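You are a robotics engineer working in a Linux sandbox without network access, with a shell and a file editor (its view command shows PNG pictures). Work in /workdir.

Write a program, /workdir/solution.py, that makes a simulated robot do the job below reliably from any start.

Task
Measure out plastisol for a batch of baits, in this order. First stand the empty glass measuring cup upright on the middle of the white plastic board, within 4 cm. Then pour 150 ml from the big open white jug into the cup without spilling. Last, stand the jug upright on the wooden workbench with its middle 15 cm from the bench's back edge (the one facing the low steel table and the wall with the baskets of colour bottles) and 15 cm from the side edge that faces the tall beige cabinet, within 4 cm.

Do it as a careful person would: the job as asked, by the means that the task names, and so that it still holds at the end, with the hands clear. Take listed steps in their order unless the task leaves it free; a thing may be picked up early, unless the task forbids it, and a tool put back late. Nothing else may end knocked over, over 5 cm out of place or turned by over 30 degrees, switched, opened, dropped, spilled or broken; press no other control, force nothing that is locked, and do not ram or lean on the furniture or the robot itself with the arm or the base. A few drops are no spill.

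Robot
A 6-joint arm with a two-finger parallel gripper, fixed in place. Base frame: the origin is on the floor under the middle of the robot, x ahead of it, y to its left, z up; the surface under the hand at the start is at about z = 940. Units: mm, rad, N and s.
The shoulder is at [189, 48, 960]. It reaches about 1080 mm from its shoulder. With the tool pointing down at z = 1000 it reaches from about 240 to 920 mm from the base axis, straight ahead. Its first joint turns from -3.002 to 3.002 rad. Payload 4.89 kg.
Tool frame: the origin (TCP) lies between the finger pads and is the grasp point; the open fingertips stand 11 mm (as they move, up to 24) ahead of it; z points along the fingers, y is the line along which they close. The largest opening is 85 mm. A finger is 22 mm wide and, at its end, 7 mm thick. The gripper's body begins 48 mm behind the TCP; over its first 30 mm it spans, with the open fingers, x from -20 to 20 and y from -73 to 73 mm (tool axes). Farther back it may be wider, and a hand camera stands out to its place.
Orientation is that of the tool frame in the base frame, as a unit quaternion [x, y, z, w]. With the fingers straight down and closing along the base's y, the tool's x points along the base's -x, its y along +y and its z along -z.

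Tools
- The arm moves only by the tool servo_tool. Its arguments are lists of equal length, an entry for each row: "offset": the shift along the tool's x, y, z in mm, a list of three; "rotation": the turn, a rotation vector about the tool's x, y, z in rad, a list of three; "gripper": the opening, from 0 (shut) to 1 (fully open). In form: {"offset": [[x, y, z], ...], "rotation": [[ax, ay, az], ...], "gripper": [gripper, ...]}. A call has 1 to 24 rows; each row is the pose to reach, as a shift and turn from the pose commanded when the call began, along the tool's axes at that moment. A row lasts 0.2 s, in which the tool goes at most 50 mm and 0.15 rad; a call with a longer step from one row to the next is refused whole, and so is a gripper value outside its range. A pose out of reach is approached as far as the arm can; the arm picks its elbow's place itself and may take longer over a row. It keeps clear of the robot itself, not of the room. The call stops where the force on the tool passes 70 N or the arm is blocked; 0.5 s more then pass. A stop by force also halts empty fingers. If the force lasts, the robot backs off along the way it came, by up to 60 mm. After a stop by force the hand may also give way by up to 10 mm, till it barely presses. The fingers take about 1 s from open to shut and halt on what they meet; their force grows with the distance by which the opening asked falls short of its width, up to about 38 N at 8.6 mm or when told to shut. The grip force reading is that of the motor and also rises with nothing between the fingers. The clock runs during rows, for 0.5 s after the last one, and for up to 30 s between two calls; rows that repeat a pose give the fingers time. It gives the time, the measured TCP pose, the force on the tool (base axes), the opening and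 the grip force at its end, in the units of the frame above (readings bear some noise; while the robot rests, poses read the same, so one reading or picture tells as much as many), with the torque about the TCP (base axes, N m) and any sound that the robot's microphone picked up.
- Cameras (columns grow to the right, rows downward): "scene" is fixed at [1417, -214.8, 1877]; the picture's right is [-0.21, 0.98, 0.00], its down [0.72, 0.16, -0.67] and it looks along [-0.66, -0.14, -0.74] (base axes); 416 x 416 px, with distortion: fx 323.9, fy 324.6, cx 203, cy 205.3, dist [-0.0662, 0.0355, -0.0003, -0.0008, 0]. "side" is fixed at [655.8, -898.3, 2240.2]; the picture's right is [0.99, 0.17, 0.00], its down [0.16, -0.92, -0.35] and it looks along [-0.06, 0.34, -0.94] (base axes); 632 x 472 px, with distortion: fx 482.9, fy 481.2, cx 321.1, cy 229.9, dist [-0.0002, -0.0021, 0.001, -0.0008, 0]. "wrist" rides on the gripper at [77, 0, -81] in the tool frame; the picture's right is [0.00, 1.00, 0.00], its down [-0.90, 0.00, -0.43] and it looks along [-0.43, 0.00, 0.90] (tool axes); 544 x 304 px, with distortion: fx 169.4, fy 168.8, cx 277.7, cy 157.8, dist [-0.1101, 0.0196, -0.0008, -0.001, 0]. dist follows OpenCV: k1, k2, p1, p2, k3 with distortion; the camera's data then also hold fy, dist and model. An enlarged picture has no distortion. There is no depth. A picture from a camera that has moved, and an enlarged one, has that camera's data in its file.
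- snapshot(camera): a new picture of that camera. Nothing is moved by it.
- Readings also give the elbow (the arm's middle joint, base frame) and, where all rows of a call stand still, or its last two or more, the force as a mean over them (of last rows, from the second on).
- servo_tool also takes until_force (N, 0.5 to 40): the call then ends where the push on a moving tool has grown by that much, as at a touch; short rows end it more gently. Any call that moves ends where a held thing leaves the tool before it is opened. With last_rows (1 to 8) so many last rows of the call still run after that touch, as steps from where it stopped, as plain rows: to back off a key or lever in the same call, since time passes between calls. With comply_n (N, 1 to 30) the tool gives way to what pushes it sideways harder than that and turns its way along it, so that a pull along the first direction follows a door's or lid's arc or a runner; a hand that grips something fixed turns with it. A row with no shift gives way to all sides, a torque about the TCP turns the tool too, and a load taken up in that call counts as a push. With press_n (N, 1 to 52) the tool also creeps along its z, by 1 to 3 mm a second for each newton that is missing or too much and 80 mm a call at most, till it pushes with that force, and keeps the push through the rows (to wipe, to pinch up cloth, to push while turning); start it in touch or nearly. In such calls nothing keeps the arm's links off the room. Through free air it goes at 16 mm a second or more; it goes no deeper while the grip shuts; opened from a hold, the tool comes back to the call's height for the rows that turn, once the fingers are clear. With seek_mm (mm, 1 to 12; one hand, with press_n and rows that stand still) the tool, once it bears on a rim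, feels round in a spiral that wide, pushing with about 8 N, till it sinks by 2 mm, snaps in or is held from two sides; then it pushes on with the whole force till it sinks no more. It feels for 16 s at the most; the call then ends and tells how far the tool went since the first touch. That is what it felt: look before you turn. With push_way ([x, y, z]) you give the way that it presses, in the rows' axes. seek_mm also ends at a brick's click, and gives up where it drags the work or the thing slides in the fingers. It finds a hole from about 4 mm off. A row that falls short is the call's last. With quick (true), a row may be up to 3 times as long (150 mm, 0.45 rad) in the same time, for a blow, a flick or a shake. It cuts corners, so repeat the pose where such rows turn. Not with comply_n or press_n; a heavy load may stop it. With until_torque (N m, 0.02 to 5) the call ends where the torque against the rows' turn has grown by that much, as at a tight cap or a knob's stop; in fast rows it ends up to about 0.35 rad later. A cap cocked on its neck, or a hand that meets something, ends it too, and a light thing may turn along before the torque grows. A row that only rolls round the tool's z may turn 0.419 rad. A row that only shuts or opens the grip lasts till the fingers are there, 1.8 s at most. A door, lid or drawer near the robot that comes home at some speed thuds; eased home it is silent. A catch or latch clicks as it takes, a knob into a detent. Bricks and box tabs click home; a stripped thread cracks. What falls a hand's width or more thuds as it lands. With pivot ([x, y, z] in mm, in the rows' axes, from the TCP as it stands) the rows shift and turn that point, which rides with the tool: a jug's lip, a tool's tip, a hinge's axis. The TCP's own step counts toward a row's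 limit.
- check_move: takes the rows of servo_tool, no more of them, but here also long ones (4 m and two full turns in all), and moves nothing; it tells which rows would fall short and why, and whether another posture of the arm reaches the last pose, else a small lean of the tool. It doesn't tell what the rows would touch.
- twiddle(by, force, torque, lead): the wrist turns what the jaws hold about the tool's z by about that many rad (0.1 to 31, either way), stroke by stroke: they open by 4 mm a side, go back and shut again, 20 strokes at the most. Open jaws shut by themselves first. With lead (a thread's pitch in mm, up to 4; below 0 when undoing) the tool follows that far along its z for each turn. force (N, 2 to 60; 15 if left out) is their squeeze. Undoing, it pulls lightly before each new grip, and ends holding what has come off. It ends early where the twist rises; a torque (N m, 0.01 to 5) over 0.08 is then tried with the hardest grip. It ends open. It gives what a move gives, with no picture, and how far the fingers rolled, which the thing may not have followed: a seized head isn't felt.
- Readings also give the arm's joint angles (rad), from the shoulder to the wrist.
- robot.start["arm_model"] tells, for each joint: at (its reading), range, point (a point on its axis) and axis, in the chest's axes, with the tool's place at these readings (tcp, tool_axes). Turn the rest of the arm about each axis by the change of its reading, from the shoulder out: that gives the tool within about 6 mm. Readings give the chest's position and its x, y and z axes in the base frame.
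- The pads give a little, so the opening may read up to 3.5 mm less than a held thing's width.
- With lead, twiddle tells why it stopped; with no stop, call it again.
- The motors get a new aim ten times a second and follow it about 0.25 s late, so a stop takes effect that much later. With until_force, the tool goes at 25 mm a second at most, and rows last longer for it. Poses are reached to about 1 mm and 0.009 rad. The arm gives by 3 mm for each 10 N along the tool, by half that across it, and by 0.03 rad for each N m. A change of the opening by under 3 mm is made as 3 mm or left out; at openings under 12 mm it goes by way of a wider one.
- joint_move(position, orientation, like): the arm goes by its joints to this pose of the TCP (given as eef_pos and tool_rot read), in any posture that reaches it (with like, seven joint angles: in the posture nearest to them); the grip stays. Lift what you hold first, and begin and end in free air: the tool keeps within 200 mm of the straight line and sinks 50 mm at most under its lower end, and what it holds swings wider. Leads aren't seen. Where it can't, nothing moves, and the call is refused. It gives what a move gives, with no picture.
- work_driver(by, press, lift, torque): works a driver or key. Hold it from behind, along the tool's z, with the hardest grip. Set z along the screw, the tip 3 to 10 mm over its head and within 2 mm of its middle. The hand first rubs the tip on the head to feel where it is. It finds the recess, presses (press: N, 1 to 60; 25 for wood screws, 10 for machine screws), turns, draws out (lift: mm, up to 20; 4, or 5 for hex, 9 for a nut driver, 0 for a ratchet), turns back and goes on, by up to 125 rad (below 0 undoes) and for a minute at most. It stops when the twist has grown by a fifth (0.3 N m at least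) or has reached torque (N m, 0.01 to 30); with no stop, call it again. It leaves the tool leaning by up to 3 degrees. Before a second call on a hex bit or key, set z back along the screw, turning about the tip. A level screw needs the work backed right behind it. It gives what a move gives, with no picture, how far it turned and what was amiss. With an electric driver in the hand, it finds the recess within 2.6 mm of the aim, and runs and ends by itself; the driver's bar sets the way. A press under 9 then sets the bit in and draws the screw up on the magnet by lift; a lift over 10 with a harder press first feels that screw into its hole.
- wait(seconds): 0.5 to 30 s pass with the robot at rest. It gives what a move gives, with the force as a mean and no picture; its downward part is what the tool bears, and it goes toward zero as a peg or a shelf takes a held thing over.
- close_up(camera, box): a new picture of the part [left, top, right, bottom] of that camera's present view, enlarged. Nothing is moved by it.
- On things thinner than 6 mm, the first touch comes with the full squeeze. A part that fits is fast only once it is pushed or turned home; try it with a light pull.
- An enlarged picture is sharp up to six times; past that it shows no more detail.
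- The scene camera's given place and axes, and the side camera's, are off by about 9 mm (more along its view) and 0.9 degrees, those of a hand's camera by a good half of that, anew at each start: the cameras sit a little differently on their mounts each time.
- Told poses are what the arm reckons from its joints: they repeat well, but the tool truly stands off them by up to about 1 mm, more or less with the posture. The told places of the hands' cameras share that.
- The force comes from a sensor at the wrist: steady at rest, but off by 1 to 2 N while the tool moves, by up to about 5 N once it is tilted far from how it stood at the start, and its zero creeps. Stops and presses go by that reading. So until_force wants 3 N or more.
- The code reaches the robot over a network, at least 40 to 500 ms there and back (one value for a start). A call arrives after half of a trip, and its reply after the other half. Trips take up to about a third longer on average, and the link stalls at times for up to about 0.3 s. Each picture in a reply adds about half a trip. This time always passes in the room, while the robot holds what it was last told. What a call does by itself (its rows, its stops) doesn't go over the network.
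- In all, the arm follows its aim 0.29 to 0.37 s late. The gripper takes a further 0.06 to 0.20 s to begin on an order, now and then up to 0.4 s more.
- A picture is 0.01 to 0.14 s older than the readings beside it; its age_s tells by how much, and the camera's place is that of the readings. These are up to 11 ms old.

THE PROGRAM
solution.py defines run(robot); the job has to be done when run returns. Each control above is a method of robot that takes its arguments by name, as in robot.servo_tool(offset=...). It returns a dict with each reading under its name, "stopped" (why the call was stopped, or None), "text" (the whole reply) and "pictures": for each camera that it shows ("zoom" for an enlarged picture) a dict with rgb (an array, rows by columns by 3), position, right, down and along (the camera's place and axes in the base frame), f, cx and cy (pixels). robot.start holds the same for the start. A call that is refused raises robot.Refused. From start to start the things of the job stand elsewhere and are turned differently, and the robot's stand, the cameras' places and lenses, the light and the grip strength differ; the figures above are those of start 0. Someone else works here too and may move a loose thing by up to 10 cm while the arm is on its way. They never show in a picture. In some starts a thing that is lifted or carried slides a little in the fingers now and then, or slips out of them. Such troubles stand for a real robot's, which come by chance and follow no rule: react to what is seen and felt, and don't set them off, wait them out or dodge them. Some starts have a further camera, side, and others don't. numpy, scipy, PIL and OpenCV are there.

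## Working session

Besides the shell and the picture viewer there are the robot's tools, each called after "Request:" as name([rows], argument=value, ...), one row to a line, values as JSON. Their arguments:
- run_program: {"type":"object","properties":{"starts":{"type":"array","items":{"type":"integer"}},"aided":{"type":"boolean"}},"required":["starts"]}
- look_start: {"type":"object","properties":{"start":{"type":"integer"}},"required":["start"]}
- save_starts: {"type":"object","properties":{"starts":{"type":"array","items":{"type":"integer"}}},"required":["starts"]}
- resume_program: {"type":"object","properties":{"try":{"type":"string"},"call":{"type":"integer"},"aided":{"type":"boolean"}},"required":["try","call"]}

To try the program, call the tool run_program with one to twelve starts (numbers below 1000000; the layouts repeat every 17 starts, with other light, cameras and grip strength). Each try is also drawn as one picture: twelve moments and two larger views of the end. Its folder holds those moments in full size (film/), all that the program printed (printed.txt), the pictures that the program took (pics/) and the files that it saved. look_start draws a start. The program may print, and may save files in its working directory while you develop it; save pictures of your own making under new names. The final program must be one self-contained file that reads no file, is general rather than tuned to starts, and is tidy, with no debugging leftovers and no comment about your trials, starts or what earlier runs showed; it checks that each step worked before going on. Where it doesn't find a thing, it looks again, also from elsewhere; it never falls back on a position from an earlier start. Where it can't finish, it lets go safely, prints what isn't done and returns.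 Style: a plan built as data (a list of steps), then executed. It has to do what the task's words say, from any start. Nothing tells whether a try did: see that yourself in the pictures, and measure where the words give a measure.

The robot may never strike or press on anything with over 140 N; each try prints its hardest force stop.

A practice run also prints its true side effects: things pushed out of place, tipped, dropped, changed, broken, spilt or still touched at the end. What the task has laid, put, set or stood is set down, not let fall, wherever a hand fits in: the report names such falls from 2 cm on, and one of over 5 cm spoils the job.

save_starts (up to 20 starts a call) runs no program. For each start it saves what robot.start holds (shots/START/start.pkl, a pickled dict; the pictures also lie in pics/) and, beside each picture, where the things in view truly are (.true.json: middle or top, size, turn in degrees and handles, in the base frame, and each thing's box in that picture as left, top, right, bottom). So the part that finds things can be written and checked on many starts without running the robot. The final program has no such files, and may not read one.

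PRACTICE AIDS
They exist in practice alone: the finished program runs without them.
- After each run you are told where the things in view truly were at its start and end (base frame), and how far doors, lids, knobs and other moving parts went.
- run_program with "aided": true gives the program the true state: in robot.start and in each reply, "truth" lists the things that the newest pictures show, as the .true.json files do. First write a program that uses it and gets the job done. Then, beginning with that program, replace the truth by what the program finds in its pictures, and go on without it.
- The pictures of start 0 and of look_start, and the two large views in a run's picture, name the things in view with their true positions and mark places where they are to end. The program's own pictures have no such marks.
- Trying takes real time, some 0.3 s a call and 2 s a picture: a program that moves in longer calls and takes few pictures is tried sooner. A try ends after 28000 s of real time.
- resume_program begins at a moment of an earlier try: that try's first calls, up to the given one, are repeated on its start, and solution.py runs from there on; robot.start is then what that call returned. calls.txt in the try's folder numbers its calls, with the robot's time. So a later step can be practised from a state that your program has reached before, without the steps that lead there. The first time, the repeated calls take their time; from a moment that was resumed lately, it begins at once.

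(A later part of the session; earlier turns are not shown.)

```bash
cd /workdir && cat src/70_job.py src/90_plan.py; cat dev/stub.py dev/d3.py dev/ed.py
```

```text
# ---------------------------------------------------------------- what is known, and looking

TARGET_ML = 150.0
JUG_PLACE = np.array([150.0, -150.0, 0.0])
WORK_AREA = np.array([450.0, -450.0, BENCH_HEIGHT])
SURVEY_POSES = [facing([280, -430, 1370], -Z, -X), facing([400, -380, 1370], -Z, Y),
                facing([540, -330, 1370], [0.45, 0, -1], X)]
SURVEY_SHIFTS = [(0, 0, 0), (40, -70, 0), (20, 80, 20)]


class Job:
    """The robot and what it has found. The bench's frame lies at its back corner by the cabinet."""

    def __init__(self, robot):
        self.hand = Hand(robot)
        self.eyes = Eyes(robot, self.hand)
        self.watcher = View(robot.start["pictures"]["scene"]).eye
        self.bench = self.board = self.cup = self.jug = self.cup_sight = None
        self.held = self.hold = self.jug_weight = self.way_down = None
        self.sag = self.amount = 0.0
        self.surveys = 0
        self.jug_leans = self.poured = self.checked = False

    def space(self, low=False, without=None, load=(), opening=None):
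        """The room to move in. Unless low, it leaves out a hand's width over the whole bench."""
        opening = self.hand.opening if opening is None else opening
        x, y, top = WORK_AREA + [-300, 300, 0] if self.bench is None else self.bench[:3, 3]
        clutter = JUG_HEIGHT + 12 if self.jug is None else BOARD_THICKNESS if low else 85
        bench, cabinet = ([x, y - 1200, 0], [x + 1800, y, top + clutter]), ([x - 2000, y - 800, 0], [x - 470, y, 2500])
        shapes = {"cup": [(0, 62, CUP_HEIGHT), (-70, 20, CUP_HEIGHT - 8)],
                  "jug": [(0, 76, 200), (0, 58, 232), (-40, 25, 268), (0, 22, JUG_HEIGHT)]}
        posts = []
        for name, parts in shapes.items():
            thing = getattr(self, name)
            for along, radius, height in parts if thing is not None and name != without else []:
                x, y, z = apply(thing, [along, 0, height])
                posts.append((x, y, radius, z))
        return Space([bench, cabinet], posts, opening, load)

    def carrying(self, name, hold):
        balls = CUP_BALLS if name == "cup" else JUG_BALLS
        return self.space(True, name, load_of(balls, hold), 20)

    def bearing_of_watcher(self):
        return bearing(self.watcher - self.board[:3, 3])

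    def from_board(self, point):
        """How far the point is from the board, seen from above."""
        return np.linalg.norm(np.maximum(np.abs(apply(inverse(self.board), point))[:2] - BOARD_SIZE / 2, 0))

    def grounded(self, thing):
        """The pose in which the thing stands on what is below it."""
        ground = self.bench if self.from_board(thing[:3, 3]) else self.board
        return standing(np.r_[thing[:2, 3], ground[2, 3]], yaw_of(thing))


def survey(job):
    """Looks over the bench from three places, corrects the hand camera's mount and finds the things."""
    hand, eyes = job.hand, job.eyes
    if job.bench is None and hand.tool[2, 3] < 1320:
        hand.move(raised(hand.tool, 1330 - hand.tool[2, 3]))
    aside = pose(SURVEY_SHIFTS[job.surveys % len(SURVEY_SHIFTS)])
    job.surveys += 1
    views = []
    for place in SURVEY_POSES:
        hand.travel(aside @ place, job.space())
        views.append(eyes.snapshot())
    if job.bench is None:
        eyes.mount = mount_error(views, WORK_AREA) @ eyes.mount
        views = [eyes.from_hand(view.picture, view.tool) for view in views]
        job.bench = sure(spot_bench(views, WORK_AREA), 0.08, "bench")
    job.board = sure(spot_board(views, job.bench @ pose([450, -250, BOARD_THICKNESS]), 330), 0.42, "board")
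    middle = job.bench @ pose([280, -250, 0])
    job.jug = sure(spot_jug_body(views, middle, 330), 0.28, "jug")
    job.cup = job.grounded(spot_cup(views, middle, [(330, 5, 0, 1), (6, 2, 180, 20)])[0])


def sure(finding, least, name):
    place, rating = finding
    if not rating >= least:
        raise Trouble(f"the {name} is not to be seen")
    return place


def look_down(job, point, height, aside=0.0):
    """Brings the hand camera over the point, with the point clear of the fingers in its picture."""
    inward = unit((SHOULDER - point) * [1, 1, 0])
    poses, costs = [], []
    for nearer in (0, 60, 120, 200):
        eye = point + height * Z + nearer * inward + aside * np.cross(Z, inward)
        for yaw in np.arange(0, 360, 20) * DEG:
            for dip in (24 * DEG, 14 * DEG, 4 * DEG):
                camera = facing(eye, point - eye, heading(yaw)) @ turn(Y, -dip)
                poses.append(camera @ inverse(CAMERA_ON_TOOL))
                costs.append(nearer / 25 + 3 * abs(dip - 18 * DEG))
    space = job.space()
    q = joints_for(np.array(poses), 1)
    costs = np.where(space.room(q) > 20, costs + np.abs(q - job.hand.joints).max(1), np.inf)
    job.hand.travel(poses[np.argmin(costs)], space)


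def sight_cup(job, view):
    board, rating = spot_board([view], job.board, 120)
    if rating > 0.45:
        job.board = board
    rough = job.grounded(spot_cup([view], job.cup, [(130, 3, 0, 1)])[0])
    near = job.eyes.close_up("wrist", apply(rough, CUP_HEIGHT * Z), 110)
    cup, rating = spot_cup([near], rough, [(14, 2, 180, 10), (2, 0.7, 8, 2), (0.6, 0.3, 2, 1)])
    return cup if rating > 0.5 else None


def sight_jug(job, view):
    rough = spot_jug_body([view], job.jug, 130)[0]
    near = job.eyes.close_up("wrist", apply(rough, 220 * Z), 95)
    body, rating = spot_jug_body([near], rough, 21)
    mouth, mouth_rating = spot_jug_mouth(near, body, 20)
    job.jug_leans = (job.from_board(body[:3, 3]) < JUG_RADIUS + 15 and mouth_rating > 0.6
                     and gap(body, mouth)[0] > 5)
    jug, handle_rating = spot_jug_handle(near, mouth if job.jug_leans else body)
    return jug if rating > 0.35 and handle_rating > 0.25 else None


def find(job, name):
    """Measures the thing's place from right above it, from other sides too if need be."""
    sight, height = {"cup": (sight_cup, CUP_HEIGHT), "jug": (sight_jug, 215)}[name]
    for aside in (0, 0, 70, -70):
        expected = getattr(job, name)
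        look_down(job, apply(expected, height * Z), 258, aside)
        found = sight(job, job.eyes.snapshot())
        if found is not None:
            setattr(job, name, found)
            if gap(found, expected)[0] < 30:
                return
    setattr(job, name, None)
    raise Trouble(f"the {name} is not where it was")


def confirm(job, name):
    """Checks, just before the fingers go in, that the thing has not been moved."""
    views, expected = [job.eyes.snapshot()], getattr(job, name)
    found = (spot_cup(views, expected, [(110, 3, 0, 1), (3, 1, 0, 1)]) if name == "cup"
             else spot_jug_body(views, expected, 110))[0]
    if gap(found, expected)[0] > (20 if name == "jug" and job.jug_leans else 8):
        raise Trouble(f"the {name} has been moved")


def sight_from_afar(job):
    return outline_fits(job.eyes.close_up("scene", apply(job.cup, 55 * Z), 200), job.cup, 130)


def check_cup(job):
    """Measures where the cup stands on the board, and notes where the fixed camera sees it."""
    find(job, "cup")
    job.cup_sight = sight_from_afar(job)


def check_hold(job):
    """Looks how the jug sits in the fingers. Returns how far it has slid towards their tips."""
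    if job.hand.opening < 8:
        raise Trouble("the jug has left the fingers")
    (sag, drop), rating = spot_hold(job.eyes.snapshot())
    if rating < 0.48:
        return 0.0
    job.sag, job.hold = sag, sagged(sag)
    return drop


# ---------------------------------------------------------------- moving standing things

def plan_move(job, name, holds, places, rise, approach, opening):
    """The first hold and place that the arm can serve with room to spare, and the way between."""
    thing = getattr(job, name)
    bare = job.space(True, name, opening=opening)
    for margins, group in product([(15, 8, 3), (-4,)], holds):
        failures = Counter()
        for margin, place, (number, hold) in product(margins, places, enumerate(group)):
            if failures[number] < 3 and all(bare.allows([end @ hold, end @ hold @ back(approach)], 1, margin)
                                            for end in (thing, place)):
                height = max(thing[2, 3] + rise, place[2, 3] + rise - BOARD_THICKNESS)
                start, goal = (raised(end @ hold, height - end[2, 3]) for end in (thing, place))
                way = job.carrying(name, hold).route(start, goal, 1, inverse(hold)[:3, 3])
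                if way:
                    return hold, place, [start] + way
                failures[number] += 1
    raise Trouble(f"the arm finds no way to carry the {name}")


def take(job, name, hold, widths):
    """Shuts the fingers on the thing and checks that they hold the part that was meant."""
    job.checked = False
    job.hand.grip(0)
    if not widths[0] < job.hand.opening < widths[1]:
        raise Trouble(f"the fingers missed the {name}")
    job.held, job.hold = name, hold


def lift(job, goal, unloaded):
    """Lifts the held thing and returns its weight."""
    job.hand.move(goal, mm=8)
    weight = job.hand.weigh() - unloaded
    if weight < 1.5 or job.hand.opening < 2:
        raise Trouble(f"the {job.held} did not come up with the hand")
    return weight


def release(job):
    job.hand.reopen()
    job.held = job.hold = job.way_down = None


def shift(job, name, holds, places, rise, approach, opening, widths):
    """Picks a standing thing up from above and stands it at one of the places."""
    hand = job.hand
    hold, place, way = plan_move(job, name, holds, places, rise, approach, opening)
    hand.grip(opening)
    hand.travel(getattr(job, name) @ hold @ back(approach), job.space())
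    unloaded = hand.weigh()
    confirm(job, name)
    if hand.move(getattr(job, name) @ hold, mm=5, touch=12):
        raise Trouble(f"the fingers met the {name} on their way in")
    take(job, name, hold, widths)
    lift(job, way[0], unloaded)
    hand.sweep(way[1:], 1, pace=0.6)
    if not hand.move(raised(place @ hold, -14), mm=4, touch=7):
        raise Trouble(f"the {name} found no ground")
    release(job)
    setattr(job, name, place)
    hand.move(hand.tool @ back(approach - max(0, hand.tool[2, 3] - (place @ hold)[2, 3])), mm=12)


def place_cup(job):
    """Stands the cup on the board, turned so that its handle doesn't hide the level from the camera."""
    job.cup_sight = None
    find(job, "cup")
    turns = sorted(np.arange(-165, 181, 15) * DEG, key=abs)
    places = [standing(job.board[:3, 3], job.bearing_of_watcher() + angle) @ pose(-CUP_MIDDLE) for angle in turns]
    shift(job, "cup", RIM_HOLDS, places, rise=45, approach=85, opening=38, widths=(2.5, 11))


def shift_jug(job, places):
    """Moves the standing jug by its neck, low over the bench."""
    shift(job, "jug", NECK_HOLDS, places, rise=30, approach=60, opening=62, widths=(28, 46))


# ---------------------------------------------------------------- the jug's way to the cup and back

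LEVEL, TAKE_OFF, LANDING = 89 * DEG, 26 * DEG, 40 * DEG
WayDown = namedtuple("WayDown", "legs place tilt")


def pouring_line(job):
    """The direction and roll to pour with that leave the fixed camera the freest view of the cup."""
    space = Space(job.space(True).boxes, [], 20)
    options = [(azimuth * DEG, (18 if azimuth < 165 else -18) * DEG) for azimuth in range(105, 230, 5)]
    options.sort(key=lambda option: abs(np.cos(option[0] - job.bearing_of_watcher())))
    for azimuth, roll in options:
        poses = [pouring(job.cup, azimuth, tilt * DEG, roll, HANDLE_HOLD) for tilt in range(92, 132, 3)]
        if space.allows(poses, -1, 12):
            return azimuth, roll
    raise Trouble("the cup is out of reach for pouring")


def ways_to_cup(job, sag, origin):
    """Yields swings that tilt the jug level, their wrist bends and the way on to over the cup."""
    hold = sagged(sag)
    space = job.carrying("jug", hold)
    tilts = np.r_[np.arange(0, LEVEL + sag - DEG, 3 * DEG), LEVEL + sag]
    flips = [1 if tilt + HANDLE_LEAN < np.pi / 2 else -1 for tilt in tilts]
    over = pouring(job.cup, pouring_line(job)[0], LEVEL + 4 * DEG, 0, hold)
    lowest = np.min(apply(over @ inverse(hold), JUG_BALLS[:, :3])[:, 2] - JUG_BALLS[:, 3])
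    over = raised(over, job.cup[2, 3] + CUP_HEIGHT + 42 - lowest)
    places = [apply(job.bench, [x, y, z]) for x in range(100, 400, 20) for y in range(-240, -90, 20)
              for z in (300, 315, 335, 360, 400)]
    places.sort(key=lambda place: 0.6 * np.linalg.norm(place - origin) + 0.5 * place[2]
                + np.linalg.norm(place - over[:3, 3]))
    tried = 0
    for place in places:
        swing = swinging(place, tilts)
        if space.allows(swing, flips, 20):
            way = space.route(swing[-1], over, -1, rise=40, margin=25, detours=30)
            if way:
                yield swing, flips, way
            tried += 1
            if tried == 12:
                return


def plan_fetch(job, jug):
    """The jug's way from where it stands to over the cup, if it needs no great turn.

    It is given as poses that rock the jug forward on its foot, and legs of (poses, wrist bends).
    """
    rocking = [rocked(jug, tilt) @ HANDLE_HOLD for tilt in np.linspace(0, TAKE_OFF, 9)]
    lifted = raised(rocking[-1], 30)
    entry = [jug @ HANDLE_ENTRY @ back(100), jug @ HANDLE_ENTRY]
    if job.space(True, "jug", opening=32).allows(entry + rocking + [lifted], 1):
        for swing, flips, way in ways_to_cup(job, 0, lifted[:3, 3]):
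            distance, angle = gap(lifted, swing[14])
            start = [lifted] + line(lifted, swing[14], 10, 0.05)
            if distance < 170 and angle < 32 * DEG and job.carrying("jug", HANDLE_HOLD).allows(start, 1):
                return rocking, [(start + swing[15:], [1] * len(start) + flips[15:]), (way, [-1] * len(way))]
    return None


def ready_places(job):
    """Yields places, clear of the board and of the jug's last place, to take the jug up from."""
    for x, y in product(range(210, 80, -20), (-120, -90, -210, -240)):
        spot = apply(job.bench, [x, y, 0])
        if job.from_board(spot) > JUG_RADIUS + 8 and np.linalg.norm(spot - apply(job.bench, JUG_PLACE)) > 62:
            yield standing(spot, yaw_of(swinging(spot + 20 * X, [LANDING])[0] @ inverse(HANDLE_HOLD)))


def fetch_jug(job):
    """Takes the jug by its handle and brings it, lying level, over the cup."""
    hand = job.hand
    find(job, "jug")
    plan = None if job.jug_leans else plan_fetch(job, job.jug)
    if not plan:
        place = next((place for place in ready_places(job) if plan_fetch(job, place)), None)
        if place is None:
            raise Trouble("the arm finds no way to take the jug to the cup")
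        shift_jug(job, [place])
        find(job, "jug")
        plan = None if job.jug_leans else plan_fetch(job, job.jug)
    if not plan:
        raise Trouble("the jug does not stand ready")
    rocking, legs = plan
    hand.grip(32)
    hand.travel(job.jug @ HANDLE_ENTRY @ back(100), job.space())
    unloaded = hand.weigh()
    confirm(job, "jug")
    if hand.move(job.jug @ HANDLE_ENTRY, mm=5, touch=12):
        raise Trouble("the fingers met the jug on their way in")
    hand.move(rocking[0], mm=2)
    take(job, "jug", HANDLE_HOLD, (13, 21))
    hand.follow(rocking[1:])
    job.sag = 0.0
    job.way_down = WayDown([(poses[::-1], flips[::-1]) for poses, flips in legs[::-1]], job.jug, TAKE_OFF)
    job.jug_weight = lift(job, legs[0][0][0], unloaded)
    if check_hold(job) > 16:
        raise Trouble("the jug has slid in the fingers")
    for leg in legs:
        hand.sweep(*leg)
        check_hold(job)


def plan_return(job, spot):
    """The way from over the cup down to a spot on the bench."""
    space, bare = job.carrying("jug", job.hold), job.space(True, "jug", opening=32)
    last = int((LANDING + job.sag) / (3 * DEG)) + 3
    for swing, flips, way in ways_to_cup(job, job.sag, spot + JUG_HEIGHT * Z):
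        places = [standing(spot, yaw * DEG) for yaw in range(0, 360, 15)]
        places.sort(key=lambda place: farness(swing[last], rocked(place, LANDING) @ job.hold))
        for place in places:
            rocking = [rocked(place, tilt) @ job.hold for tilt in np.linspace(LANDING, 0, 9)]
            if bare.allows(rocking + [rocking[-1] @ back(100)], 1, 15):
                descent = space.route(swing[last], raised(rocking[0], 28), 1, detours=0)
                if descent:
                    return WayDown([(way[::-1] + swing[-1:], [-1] * (len(way) + 1)),
                                    (swing[last:][::-1] + descent, flips[last:][::-1] + [1] * len(descent))],
                                   place, LANDING)
    raise Trouble("the arm finds no way to take the jug to its place")


def set_jug_down(job):
    """Joins the way down where it is nearest, lands the jug on the edge of its foot and rocks it upright."""
    hand = job.hand
    legs, place, tilt = job.way_down
    _, first_leg, first = min((farness(hand.tool, P), n, k) for n, leg in enumerate(legs) for k, P in enumerate(leg[0]))
    for poses, flips in legs[first_leg:]:
        hand.sweep(poses[first:], flips[first:])
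        first = 0
    check_hold(job)
    landed = rocked(place, tilt) @ job.hold
    hand.move(raised(landed, 26), mm=15)
    if not hand.move(raised(landed, -20), mm=5, touch=4):
        raise Trouble("the jug found no ground")
    early, job.way_down = hand.tool[2, 3] - landed[2, 3], None
    hand.follow([raised(rocked(place, share * tilt) @ job.hold, share * early)
                 for share in np.linspace(1, 0, 13)[1:] ** 1.3])
    release(job)
    job.jug = place
    clear = hand.tool @ inverse(HANDLE_HOLD) @ HANDLE_ENTRY
    hand.follow(line(hand.tool, clear, 3, 1) + line(clear, clear @ back(100), 12, 1))


def place_jug(job):
    spot = apply(job.bench, JUG_PLACE)
    if job.held:
        job.way_down = plan_return(job, spot)
        job.hand.move(job.way_down.legs[0][0][0], mm=30, rad=0.1)
        set_jug_down(job)
    else:
        find(job, "jug")
        shift_jug(job, [standing(spot, yaw_of(job.jug) + angle) for angle in (0, 0.6, -0.6)])


# ---------------------------------------------------------------- the plan

def check_result(job):
    """Measures where the jug and the cup stand, and takes the hand away."""
    find(job, "jug")
    find(job, "cup")
    job.hand.travel(SURVEY_POSES[-1], job.space())
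    job.checked = True


def let_go(job):
    """Stands what is held on the bench, opens the fingers and draws the hand back."""
    hand = job.hand
    hand.weigh()
    if job.held and hand.opening > 2:
        if job.way_down:
            set_jug_down(job)
            return
        hand.move(raised(hand.tool, -70), mm=4, touch=6)
    if job.held:
        setattr(job, job.held, job.grounded(hand.tool @ inverse(job.hold)))
    release(job)
    if job.bench is not None:
        space = Space(job.space(True).boxes, [], hand.opening)
        ways = [hand.tool @ back(distance) for distance in (85, 60, 40)]
        flip = np.sign(hand.joints[4])
        hand.move(next((way for way in ways if space.allows([way], flip, 0)), hand.tool), mm=12)


def cup_miss(job):
    return np.linalg.norm((apply(job.cup, CUP_MIDDLE) - job.board[:3, 3])[:2])


def jug_miss(job):
    return np.linalg.norm((job.jug[:3, 3] - apply(job.bench, JUG_PLACE))[:2])


Step = namedtuple("Step", "name act done")
PLAN = [
    Step("find the bench, the board, the cup and the jug", survey,
         lambda job: all(thing is not None for thing in (job.bench, job.board, job.cup, job.jug))),
    Step("stand the cup on the middle of the board", place_cup,
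         lambda job: job.cup is not None and cup_miss(job) < 20),
    Step("check where the cup stands", check_cup, lambda job: job.cup_sight is not None),
    Step("bring the jug over the cup", fetch_jug, lambda job: job.poured or job.held == "jug"),
    Step("pour 150 ml into the cup", pour, lambda job: job.poured),
    Step("stand the jug 15 cm from the bench's back and side edges", place_jug,
         lambda job: job.poured and not job.held and job.jug is not None and jug_miss(job) < 22),
    Step("check both places and take the hand away", check_result, lambda job: job.checked),
]
TRIES = 6


def attempt(robot, job, name, act):
    try:
        act(job)
    except (Trouble, robot.Refused) as trouble:
        print(f"Could not {name}: {trouble}.")
        return False
    return True


def run(robot):
    """Does the first step that is not done, until none is left or one has failed too often."""
    job, tries = Job(robot), Counter()
    while True:
        left = [step for step in PLAN if not step.done(job)]
        if not left:
            print(f"Done: about {job.amount:.0f} ml poured; the cup stands {cup_miss(job):.0f} mm "
                  f"and the jug {jug_miss(job):.0f} mm from their places.")
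            return
        step = left[0]
        tries[step.name] += 1
        if tries[step.name] > TRIES:
            break
        if not attempt(robot, job, step.name, step.act):
            if not any(attempt(robot, job, "let go", let_go) for _ in range(3)):
                break
    if job.held:
        attempt(robot, job, "let go", let_go)
    print("Not done: " + "; ".join(step.name for step in left) + ".")
import pickle
JUG, CUP = 'plastisol jug', 'measuring cup'
def true_jug(t):
    T = t[JUG]; y = T['yaw'] * DEG; return standing(np.r_[T['centre'][:2], T['foot_top_z'][0]], y)
def true_cup(t):
    T = t[CUP]; y = T['yaw'] * DEG; return standing(np.r_[T['centre'][:2], T['foot_top_z'][0]] + 19 * heading(y), y)
class Rec:
    """Records everything that passes."""
    def __init__(s, robot):
        s.robot = robot; s.start = robot.start; s.Refused = robot.Refused; s.truth = {}; s.pics = []; s.log = []; s.tag = ''; s.note(robot.start, 'start', {})
    def note(s, r, name, kw):
        for x in r.get('truth') or []:
            if x['name'] in (JUG, CUP, 'white board', 'workbench top', 'plastic board'): s.truth[x['name']] = x
        if 'eef_pos' in r: s.T = pose(r['eef_pos'], Rotation.from_quat(r['tool_rot']).as_matrix()); s.r = r
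        s.log.append(dict(name=name, tag=s.tag, T=s.T, truth=dict(s.truth), **{k: r.get(k) for k in ('time', 'mean force', 'contact_force', 'wrist_torque', 'opening', 'gripper_force', 'stopped', 'joint angles')}))
        if name in ('snapshot', 'close_up'):
            s.pics.append(dict(list(r['pictures'].values())[0], tag=s.tag, cam=kw['camera'], kind=name, T=s.T, truth=dict(s.truth), time=s.r['time'], opening=s.r['opening']))
        return r
    def __getattr__(s, name): return lambda **kw: s.note(getattr(s.robot, name)(**kw), name, kw)
    def save(s): pickle.dump(s.pics, open('mypics.pkl', 'wb')); pickle.dump(s.log, open('log.pkl', 'wb'))
def read_marks(job):
    R = job.hand.robot; R.tag = 'end'; job.eyes.close_up('scene', apply(job.cup, 55 * Z), 100)
    R.tag = 'marks'; job.hand.grip(85); sp = job.space(True); c = apply(job.cup, 36 * Z); best = []
    for az in range(0, 360, 10):
        eye = c + 175 * heading(az * DEG) + 32 * Z
        T = facing(eye, c - eye, -Z) @ inverse(CAMERA_ON_TOOL); q = joints_for(T, 1)
        if sp.room(q)[0] > 12 and q[4] > 0.35: best.append((abs(wrap(az * DEG - yaw_of(job.cup) + np.pi / 2)), az, T))
    if best: job.hand.travel(min(best)[2], sp); job.eyes.close_up('wrist', c + 15 * Z, 75)
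# ---- development wrapper: records and prints, uses truth only for reporting
_run = run
def run(robot):
    R = Rec(robot); G = globals(); np.set_printoptions(suppress=True, precision=1)
    def wrap_fn(name, after, tag=None, owner=None):
        f = getattr(owner, name) if owner else G[name]
        def g(*a, **k):
            if tag: R.tag = tag if isinstance(tag, str) else tag(*a)
            r = f(*a, **k)
            if after: print(after(r, *a), end=' ')
            return r
        if owner: setattr(owner, name, g)
        else: G[name] = g
    def err(T, name):
        if T is None: return 'None'
        if CUP not in R.truth or JUG not in R.truth: return '%s %.0f' % (T[:2, 3].round(), yaw_of(T) / DEG)
        t = (true_cup if name == 'cup' else true_jug)(R.truth); return 'e%s %.0f' % ((T - t)[:2, 3].round(), wrap(yaw_of(T) - yaw_of(t)) / DEG)
    for n, s in dict(spot_bench='B', spot_board='b', spot_cup='c', spot_jug_body='j', spot_jug_mouth='m', spot_jug_handle='h').items(): wrap_fn(n, lambda r, *a, s=s: '%s%.0f' % (s, 100 * r[1]))
    wrap_fn('find', lambda r, job, name: '[%s %s t%.0f]' % (name, err(getattr(job, name), name), job.hand.time), lambda job, name: name)
    wrap_fn('confirm', None, lambda job, name: 'near ' + name)
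    wrap_fn('take', lambda r, job, *a: 'w%.1f' % job.hand.opening)
    wrap_fn('lift', lambda r, *a: 'W%.1f' % r)
    def true_sag(T):
        if JUG not in R.truth: return ''
        t = R.truth[JUG]; c, h = apply(inverse(T), [t['centre'], t['handles'][0]]); ss = np.arange(-16, 25, .5) * DEG
        return '/%.0f,%.0f' % (ss[np.argmin([abs(apply(inverse(sagged(s)), [-2, 0, 144])[0] - c[0]) for s in ss])] / DEG, h[2])
    wrap_fn('check_hold', None, 'hold')
    wrap_fn('spot_hold', lambda r, v, *a: '(sag %.0f,%.0f r%.0f%s)' % (r[0][0] / DEG, r[0][1], 100 * r[1], true_sag(v.tool)))
    wrap_fn('sight_from_afar', lambda r, job: 'afar %.1f' % r.max() + ('' if job.cup_sight is None else ' d%.2f' % (r.max() + job.cup_sight.max() - (r + job.cup_sight).max())), 'afar')
    wrap_fn('__init__', lambda r, p, job: '\nPOUR az %.0f cam %.0f el %.0f cupyaw %.0f trip %.2f grip %.0f t%.0f' % (p.azimuth / DEG, job.bearing_of_watcher() / DEG, np.arcsin(unit(job.watcher - job.cup[:3, 3])[2]) / DEG, yaw_of(job.cup) / DEG, p.trip, job.hand.readings['gripper_force'], job.hand.time), 'empty', Pour)
    last = {}
    def rd(r, g, v): ok = r[1] > 5; k = np.argmax(np.where(ok, r[2], -9)); last['g'] = 'g%.0f/%.1f' % (r[1][k], r[2][k] - r[2][ok & (abs(r[1] - r[1][k]) > 15)].max()); last['w'] = r[0]; return ''
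    f = Gauge.read
    def read(g, v): r = f(g, v); rd(r, g, v); return r
    Gauge.read = read
    def st(r, p, *a): R.pics[-1].update(cup=p.job.cup, est=(p.then, p.flow.amount, p.flow.rate)); return '%.0f+%.0f(%s)' % (p.flow.amount, p.flow.rate, last['g']) if p.flow.amount else '%.0f' % (9.4 * last['w'])
    wrap_fn('look', st, 'pour', Pour); wrap_fn('settle', lambda *a: 'END ' + st(*a), 'back', Pour)
    wrap_fn('steepen', lambda r, p: '|%.0f' % (p.tilt / DEG), None, Pour); wrap_fn('dip', lambda r, p: 'dip%.0f' % (p.tilt / DEG), None, Pour)
    wrap_fn('stop', lambda r, f: 'stop%.0f' % f.amount, None, Flow)
    jobs = []; wrap_fn('__init__', lambda r, j, *a: jobs.append(j) or '', 'survey', Job)
    try:
        _run(R); job = jobs[0]; print('t%.0f bench' % job.hand.time, job.bench[:2, 3].round(), 'board', job.board[:2, 3].round())
        R.tag = 'end'; job.eyes.close_up('scene', apply(job.cup, 50 * Z), 108); R.pics[-1].update(cup=job.cup)
    except Exception:
        import traceback; print(traceback.format_exc()[-900:])
    finally: R.save()
def sub(f, a, b):
    f='/workdir/'+(f if '/' in f else 'src/'+f); s=open(f).read(); assert s.count(a)==1, (f,s.count(a),a); open(f,'w').write(s.replace(a,b))
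```

```bash
cd /workdir && ./mk.sh d3 && cat src/40_views.py src/50_finding.py; cat dev/v9.py dev/v11.py dev/data.py
```

```text
# ---------------------------------------------------------------- pictures

class View:
    """A picture and the place of its camera; mend is a rigid move that corrects that place."""

    def __init__(self, picture, mend=np.eye(4), tool=None, opening=None):
        self.picture, self.tool, self.opening = picture, tool, opening
        self.rgb = np.asarray(picture["rgb"], np.float32)
        self.height, self.width = self.rgb.shape[:2]
        axes = np.column_stack([picture[name] for name in ("right", "down", "along")])
        self.camera = mend @ pose(picture["position"], axes)
        self.eye = self.camera[:3, 3]
        self.focal = np.array([picture["f"], picture.get("fy") or picture["f"]])
        self.centre = np.array([picture["cx"], picture["cy"]])
        self.lens = np.zeros(5) if picture.get("dist") is None else np.asarray(picture["dist"], float)

    def project(self, points):
        x, y, z = np.moveaxis(apply(inverse(self.camera), points), -1, 0)
        x, y = np.clip([x, y] / np.maximum(z, 1), -9, 9)
        k1, k2, p1, p2, k3 = self.lens
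        r2 = np.minimum(x * x + y * y, 5)
        scale = 1 + r2 * (k1 + r2 * (k2 + r2 * k3))
        bent = np.stack([x * scale + 2 * p1 * x * y + p2 * (r2 + 2 * x * x),
                         y * scale + 2 * p2 * x * y + p1 * (r2 + 2 * y * y)], -1)
        return self.centre + self.focal * bent

    def pixel(self, point):
        """The size of a pixel at the point, in mm."""
        return np.linalg.norm(point - self.eye, axis=-1) / self.focal[0]

    def sample(self, image, points):
        """The values of an image of this view at points in the room; NaN outside the picture."""
        u, v = np.moveaxis(self.project(points), -1, 0)
        return ndimage.map_coordinates(image, [v, u], order=1, cval=np.nan)

    def shade(self, mix, blur):
        """A mix of the logarithms of red, green and blue, smoothed; NaN where the fingers are."""
        image = ndimage.gaussian_filter(np.log(self.rgb + 12) @ np.asarray(mix, np.float32), blur)
        if self.tool is not None:
            half, tip = self.opening / 2, 25 - self.opening / 7
            pad = [(half - 1, tip), (half + 9, tip), (half - 1, tip - 45), (half + 17, tip - 45)]
            links = [(half, tip - 40), (half + 28, tip - 36), (74, -62), (0, -72)]
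            for part, side in product((pad, links), (1, -1)):
                corners = apply(self.tool, [(x, side * y, z) for x in (-13, 13) for y, z in part])
                cv2.fillConvexPoly(image, cv2.convexHull(np.int32(self.project(corners).round())), np.nan)
        return image


class Eyes:
    """Takes pictures, with the hand camera's place corrected by what the survey found."""

    def __init__(self, robot, hand):
        self.robot, self.hand = robot, hand
        self.mount = np.eye(4)
        self.first_tool = hand.tool

    def from_hand(self, picture, tool):
        return View(picture, tool @ self.mount @ inverse(tool), tool, self.hand.opening)

    def snapshot(self):
        return self.from_hand(self.robot.snapshot(camera="wrist")["pictures"]["wrist"], self.hand.tool)

    def close_up(self, camera, point, radius):
        """An enlarged picture of all that is within radius of the point."""
        moved = self.hand.tool @ inverse(self.first_tool) if camera == "wrist" else np.eye(4)
        whole = View(self.robot.start["pictures"][camera], moved)
        across = facing(point, point - whole.eye, whole.camera[:3, 0])
        pixels = whole.project(apply(across, ring(radius, 0, 12)))
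        low, high = np.clip([pixels.min(0), pixels.max(0)], 0, [whole.width, whole.height]).astype(int)
        if (high - low).min() < 10:
            raise Trouble(f"the {camera} camera does not see that place")
        picture = self.robot.close_up(camera=camera, box=[*low.tolist(), *high.tolist()])["pictures"]["zoom"]
        return self.from_hand(picture, self.hand.tool) if camera == "wrist" else View(picture)


# ---------------------------------------------------------------- finding things in pictures

GREY, RED, BLUE, WOODY = (1 / 3, 1 / 3, 1 / 3), (1, 0, 0), (0, 0, 1), (1, 0, -1)
BENCH_HEIGHT = 940.0


def grid(centre, reach, step):
    """Points (rows, columns, 3) on the level plane round the centre."""
    steps = np.arange(-int(reach / step), int(reach / step) + 1) * step
    return np.asarray(centre, float) + steps[:, None] * X + steps[:, None, None] * Y


def mount_error(views, middle):
    """The rigid move of the hand camera on the tool that makes its views of the bench agree."""
    step = 2.0
    plane = grid(middle, 450, step)
    plans, seen, wooden = [], [], []
    for view in views:
        fine, coarse = (view.sample(view.shade(GREY, blur), plane) for blur in (0.7, 3.0))
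        plans.append(np.uint8(128 + 127 * np.tanh(np.nan_to_num(fine - coarse) / 0.08)))
        seen.append(ndimage.minimum_filter(np.isfinite(fine), 21))
        wooden.append(ndimage.minimum_filter(view.sample(view.shade(WOODY, 0.7), plane) > 0.25, 17))
    eyes, rays, tools, flat = [], [], [], []
    for a, b in combinations(range(len(views)), 2):
        here = cv2.goodFeaturesToTrack(plans[a], 600, 0.003, 6, mask=np.uint8(seen[a] & seen[b]), blockSize=9)
        if here is None:
            continue
        there = cv2.calcOpticalFlowPyrLK(plans[a], plans[b], here, None, winSize=(17, 17), maxLevel=2)[0]
        alike = [np.corrcoef(*(cv2.getRectSubPix(plans[k], (17, 17), spot[0].clip(0, len(plane) - 1)).ravel()
                               + np.eye(289)[0] for k, spot in ((a, p), (b, q))))[0, 1] > 0.8
                 for p, q in zip(here, there)]
        for p, q in zip(here[alike, 0], there[alike, 0]):
            ends = [plane[0, 0] + step * np.r_[spot, 0] for spot in (p, q)]
            tools.append([views[k].tool for k in (a, b)])
            eyes.append([apply(inverse(views[k].tool), views[k].eye) for k in (a, b)])
            rays.append([unit(end - views[k].eye) @ views[k].tool[:3, :3] for k, end in zip((a, b), ends)])
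            flat.append(wooden[a][int(p[1]), int(p[0])])
    if len(flat) < 40:
        raise Trouble("the views of the bench have too little in common")
    eyes, rays, tools = np.array(eyes), np.array(rays), np.array(tools)

    def mount(v):
        return pose(eyes[0, 0]) @ twist(3 * v[:3], 0.006 * v[3:]) @ pose(-eyes[0, 0])

    def misses(v):
        starts = np.einsum("nkij,nkj->kni", tools[..., :3, :3], apply(mount(v), eyes))
        starts += tools[..., :3, 3].swapaxes(0, 1)
        ways = np.einsum("nkij,nkj->kni", tools[..., :3, :3], rays @ mount(v)[:3, :3].T)
        hits = starts + ways * (middle[2] - starts[..., 2:]) / ways[..., 2:]
        apart = ((starts[0] - starts[1]) * unit(np.cross(*ways))).sum(1)
        return np.r_[apart, (hits[0] - hits[1])[flat, :2].ravel(), 0.5 * v]

    v = np.zeros(6)
    for scale in (4.0, 0.8):
        v = optimize.least_squares(misses, v, loss="cauchy", f_scale=scale).x
    return mount(v)


def best_pose(score, guess, stages):
    """Searches round a standing pose, in stages of (reach, step, turn, turn step) in mm and degrees.

    score(spots, yaw) rates many places at once. Returns the best pose and its rating.
    """
    spot, yaw = guess[:3, 3], yaw_of(guess)
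    for reach, step, swing, swing_step in stages:
        spots = grid(spot, reach, step).reshape(-1, 1, 3)
        yaws = yaw + np.arange(-swing, swing + 0.01, swing_step) * DEG
        ratings = np.array([score(spots, angle) for angle in yaws])
        row, column = np.unravel_index(np.argmax(ratings), ratings.shape)
        spot, yaw = spots[column, 0], yaws[row]
    return standing(spot, yaw), ratings.max()


def agreement(differences, scale):
    """From -1 to 1, how far the differences in each row are all well above 0. Unseen ones count 0."""
    return np.tanh(np.nan_to_num(differences) / scale).mean(-1)


def edge_score(views, mix, blur, points, outward, scale):
    """Rates places by how much higher the shade is just inside an outline than just outside."""
    images = [view.shade(mix, blur) for view in views]

    def score(spots, yaw):
        inner, outer = (spots + apply(turn(Z, yaw), points + side * outward) for side in (-1, 1))
        return np.mean([agreement(view.sample(image, inner) - view.sample(image, outer), scale)
                        for view, image in zip(views, images)], 0)
    return score


def spot_bench(views, middle):
    """The corner of the wooden top that is nearest to the robot."""
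    along = np.arange(10, 520, 20)[:, None]
    points = np.vstack([along * X, -along * Y])
    outward = np.repeat([Y, -X], len(along), 0)
    rough = best_pose(edge_score(views, RED, 1.5, points, 10 * outward, 0.9), pose(middle),
                      [(400, 12, 8, 4), (12, 4, 3, 1)])[0]
    return best_pose(edge_score(views, np.add(RED, WOODY), 0.8, points, 3 * outward, 1.5), rough, [(16, 1.5, 2, 0.5)])


def spot_board(views, guess, reach):
    """The board, by its white field between the grey handles."""
    x, y = BOARD_FIELD / 2
    share = np.linspace(-0.9, 0.9, 10)[:, None]
    points = np.vstack([share * x * X + y * Y, share * x * X - y * Y,
                        share * y * Y * 0.8 + x * X, share * y * Y * 0.8 - x * X])
    outward = np.repeat([Y, -Y, X, -X], len(share), 0)
    rough = best_pose(edge_score(views, BLUE, 2.0, points, 14 * outward, 0.5), guess,
                      [(reach, 15, 90, 10), (15, 4, 6, 2)])[0]
    return best_pose(edge_score(views, BLUE, 1.0, points, 6 * outward, 0.5), rough, [(12, 1.5, 4, 1)])


def rim_radius(angles):
    return CUP_RIM + 14.5 * np.maximum(1 - np.abs(wrap(angles)) / (36 * DEG), 0) ** 2


def spot_cup(views, guess, stages):
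    """The cup from above, by its dark rim, which thins out at the spout."""
    angles = np.arange(-177, 180, 6) * DEG
    spout = np.abs(angles) < 16 * DEG
    shades = {}

    def score(spots, yaw):
        width = 5.5 if len(spots) < 2000 else 8.0
        ratings = []
        for view in views:
            if (view, width) not in shades:
                shades[view, width] = view.shade(GREY, 0.27 * width / view.pixel(apply(guess, CUP_HEIGHT * Z)))
            inner, on, outer = (view.sample(shades[view, width], spots + CUP_RIM_HEIGHT * Z
                                            + (rim_radius(angles) + side)[:, None] * heading(angles + yaw))
                                for side in (-width, 0, width))
            ridge = np.minimum(inner, outer) - on
            ratings.append(agreement(ridge[:, ~spout], 0.6))
        return np.mean(ratings, 0)
    return best_pose(score, guess, stages)


def jug_outline(eye, spots, count):
    """Where the outline of a jug at each spot lies on its skin, and the directions out of it."""
    outward = ring(1, 0, count)
    heights = np.r_[8, np.arange(170, 230, 6), JUG_HEIGHT]
    radii = np.interp(heights, *JUG_PROFILE.T)
    spread = (((spots - eye) * outward).sum(-1)[..., None] + radii) / (eye[2] - spots[..., 2:] - heights)
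    widest = spread.argmax(-1)
    return spots + radii[widest, None] * outward + heights[widest, None] * Z, outward


def spot_jug_body(views, guess, reach):
    """The jug from above, by its white outline."""
    def stage(start, width, stages):
        images = [view.shade(BLUE, 0.4 * width / view.pixel(apply(guess, 190 * Z))) for view in views]

        def score(spots, yaw):
            ratings = []
            for view, image in zip(views, images):
                points, outward = jug_outline(view.eye, spots, 48)
                ratings.append(agreement(view.sample(image, points - width * outward)
                                         - view.sample(image, points + width * outward), 0.6))
            return np.mean(ratings, 0)
        return best_pose(score, start, stages)

    return stage(stage(guess, 9, [(reach, 7, 0, 1)])[0], 3, [(8, 1.5, 0, 1), (1.2, 0.3, 0, 1)])


def crossing(view, image, points, across):
    """How sharply the image changes across the points, either way."""
    return np.abs(view.sample(image, points - across) - view.sample(image, points + across))


def spot_jug_mouth(view, body, reach):
    """The jug as placed by the ring of its mouth; it differs from the body's place if the jug leans."""
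    image = view.shade(GREY, 0.5 / view.pixel(apply(body, JUG_HEIGHT * Z)))
    outward = ring(1, 0, 60)

    def score(spots, yaw):
        return np.mean([agreement(crossing(view, image, spots + JUG_HEIGHT * Z + radius * outward,
                                           0.7 * outward), 0.03) for radius in (17, 18, 19, 20)], 0)
    return best_pose(score, body, [(reach, 1, 0, 1), (1, 0.3, 0, 1)])


def spot_jug_handle(view, jug):
    """Turns the jug's pose to where two straight edges run outward over its shoulder."""
    image = view.shade(GREY, 0.8 / view.pixel(apply(jug, JUG_HEIGHT * Z)))
    radii = np.linspace(27, 55, 12)
    spine = -radii[:, None] * X + np.interp(radii, [38, 47, 53, 60], [258, 252, 240, 220])[:, None] * Z

    def score(spots, yaw):
        middle, aside = spots + apply(turn(Z, yaw), spine), heading(yaw + np.pi / 2)
        sides = [agreement(crossing(view, image, middle + side * aside, 1.3 * aside), 0.12)
                 for side in (-8.3, 8.3)]
        return np.sqrt(sides[0] * sides[1])
    rough = best_pose(score, jug, [(1.5, 1.5, 180, 1.5)])[0]
    found, rating = best_pose(score, rough, [(0.8, 0.4, 2, 0.5)])
    return standing(jug[:3, 3], bearing(jug[:3, 3] - apply(found, -48 * X))), rating


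def spot_hold(view):
    """How far the jug in the hand has sagged and dropped, by its outline beyond the fingers."""
    images = [view.shade(mix, 0.7) for mix in (GREY, WOODY)]
    slides = list(product(np.arange(-12, 21) * DEG, range(-9, 37, 3)))
    ratings = []
    for slide in slides:
        jug = view.tool @ inverse(sagged(*slide))
        points, outward = jug_outline(apply(inverse(jug), view.eye), np.zeros(3), 120)
        at_foot, near = points[:, 2] < 50, (outward[:, 0] < -0.1) & (points[:, 2] < 230)
        points = apply(jug, points)
        across = 1.5 * view.pixel(points)[:, None] * outward @ jug[:3, :3].T
        edges = np.tanh(sum(crossing(view, image, points, across) for image in images) / 0.2)
        ratings.append(np.mean([np.nansum(edges[part]) / (np.isfinite(edges[part]).sum() + 2)
                                for part in (near & at_foot, near & ~at_foot)]))
    return slides[np.argmax(ratings)], max(ratings)


from data import *
import time
for n,P in runs('038','039'):
    e=[p for p in P if p['tag']=='empty']
    if not e: continue
    p=e[0]; c=true_cup(p['truth']); g=Gauge(View(p),c)
    F=[p for p in P if p['tag'] in('pour','back')][-7:]; print(n,'refr %.1f'%g.refraction,end=' ')
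    for q in F:
        t=time.process_time(); w,ml,f=g.read(View(q)); t=time.process_time()-t; ok=ml>12; k=np.argmax(np.where(ok,f,-9)); print('%.1f:%.0f(%.1f)'%(w,ml[k],f[k]-f[ok&(abs(ml-ml[k])>15)].max()),end=' ')
    print('foot %.1f'%np.interp(0,ml,g.LEVELS),'cpu %.3f'%t)
from data import *
ims=[]
for n,P in runs(*sys.argv[1:]):
    e=[p for p in P if p['tag']=='end'][0]; c=e['cup']; v=View(e)
    p0=[p for p in P if p['tag']=='empty'][0]; cp=[p for p in P if p['tag']=='back'][-1]
    def off(v,c): f=outline_fits(v,c,45); return np.array(np.unravel_index(np.argmax(f), f.shape))[::-1]-len(f)//2, f.max()
    o,f=off(v,c); print(n,'end',o,round(f,1),'empty',off(View(p0),c),'end px',v.project(c[:3,3]),View(p0).project(c[:3,3]), 'mm/px %.2f'%v.pixel(c[:3,3]))
    floor=apply(c,CUP_FLOOR*Z); ang=bearing(v.eye-floor)+np.linspace(-90,270,900)*DEG; lv=np.arange(-14,70,.2)[::-1,None,None]
    px=(v.project(floor+inner_radius(lv)*heading(ang)+lv*Z)+o).astype(np.float32)
    im=cv2.remap(e['rgb'],px[...,0],px[...,1],cv2.INTER_CUBIC); m=np.median(im,(0,1)); im=np.uint8(np.clip((im-m)*2+150,0,255)).copy()
    for z in (0,18.6,27.1,35.4): im[int((70-z)*5)-1,::5]=(0,0,255)
    cv2.putText(im,n,(5,16),0,.55,(255,0,0)); ims.append(im)
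sheet(ims,'../v/a.png',2,900)
import pickle, glob, sys
sys.path.insert(0,'/workdir/dev')
from sl import *
from sheet import sheet
def runs(*pats):
    for p in pats:
        for f in sorted(glob.glob(f'/workdir/runs/{p}*/mypics.pkl')): yield f.split('/')[-2].replace('_start','/'), pickle.load(open(f,'rb'))
def dots(im, px, col=(255,0,0), r=0):
    for u,v in np.reshape(px,(-1,2)): cv2.circle(im,(int(round(u)),int(round(v))),r,col,-1)
np.set_printoptions(suppress=True, precision=1, linewidth=200)
def ortho(v,c,half,n):
    g=np.linspace(-half,half,n); pts=apply(c,np.stack(np.broadcast_arrays(g[None,:],-g[:,None],0*g[:,None]),-1)); px=v.project(pts).astype(np.float32)
    return cv2.remap(v.rgb,px[...,0],px[...,1],cv2.INTER_LINEAR).astype(np.uint8)
def wv(p,M=np.eye(4)): return View(p,p['T']@M@inverse(p['T']),p['T'],p['opening'])
MID=np.array([450.,-450,940])
```

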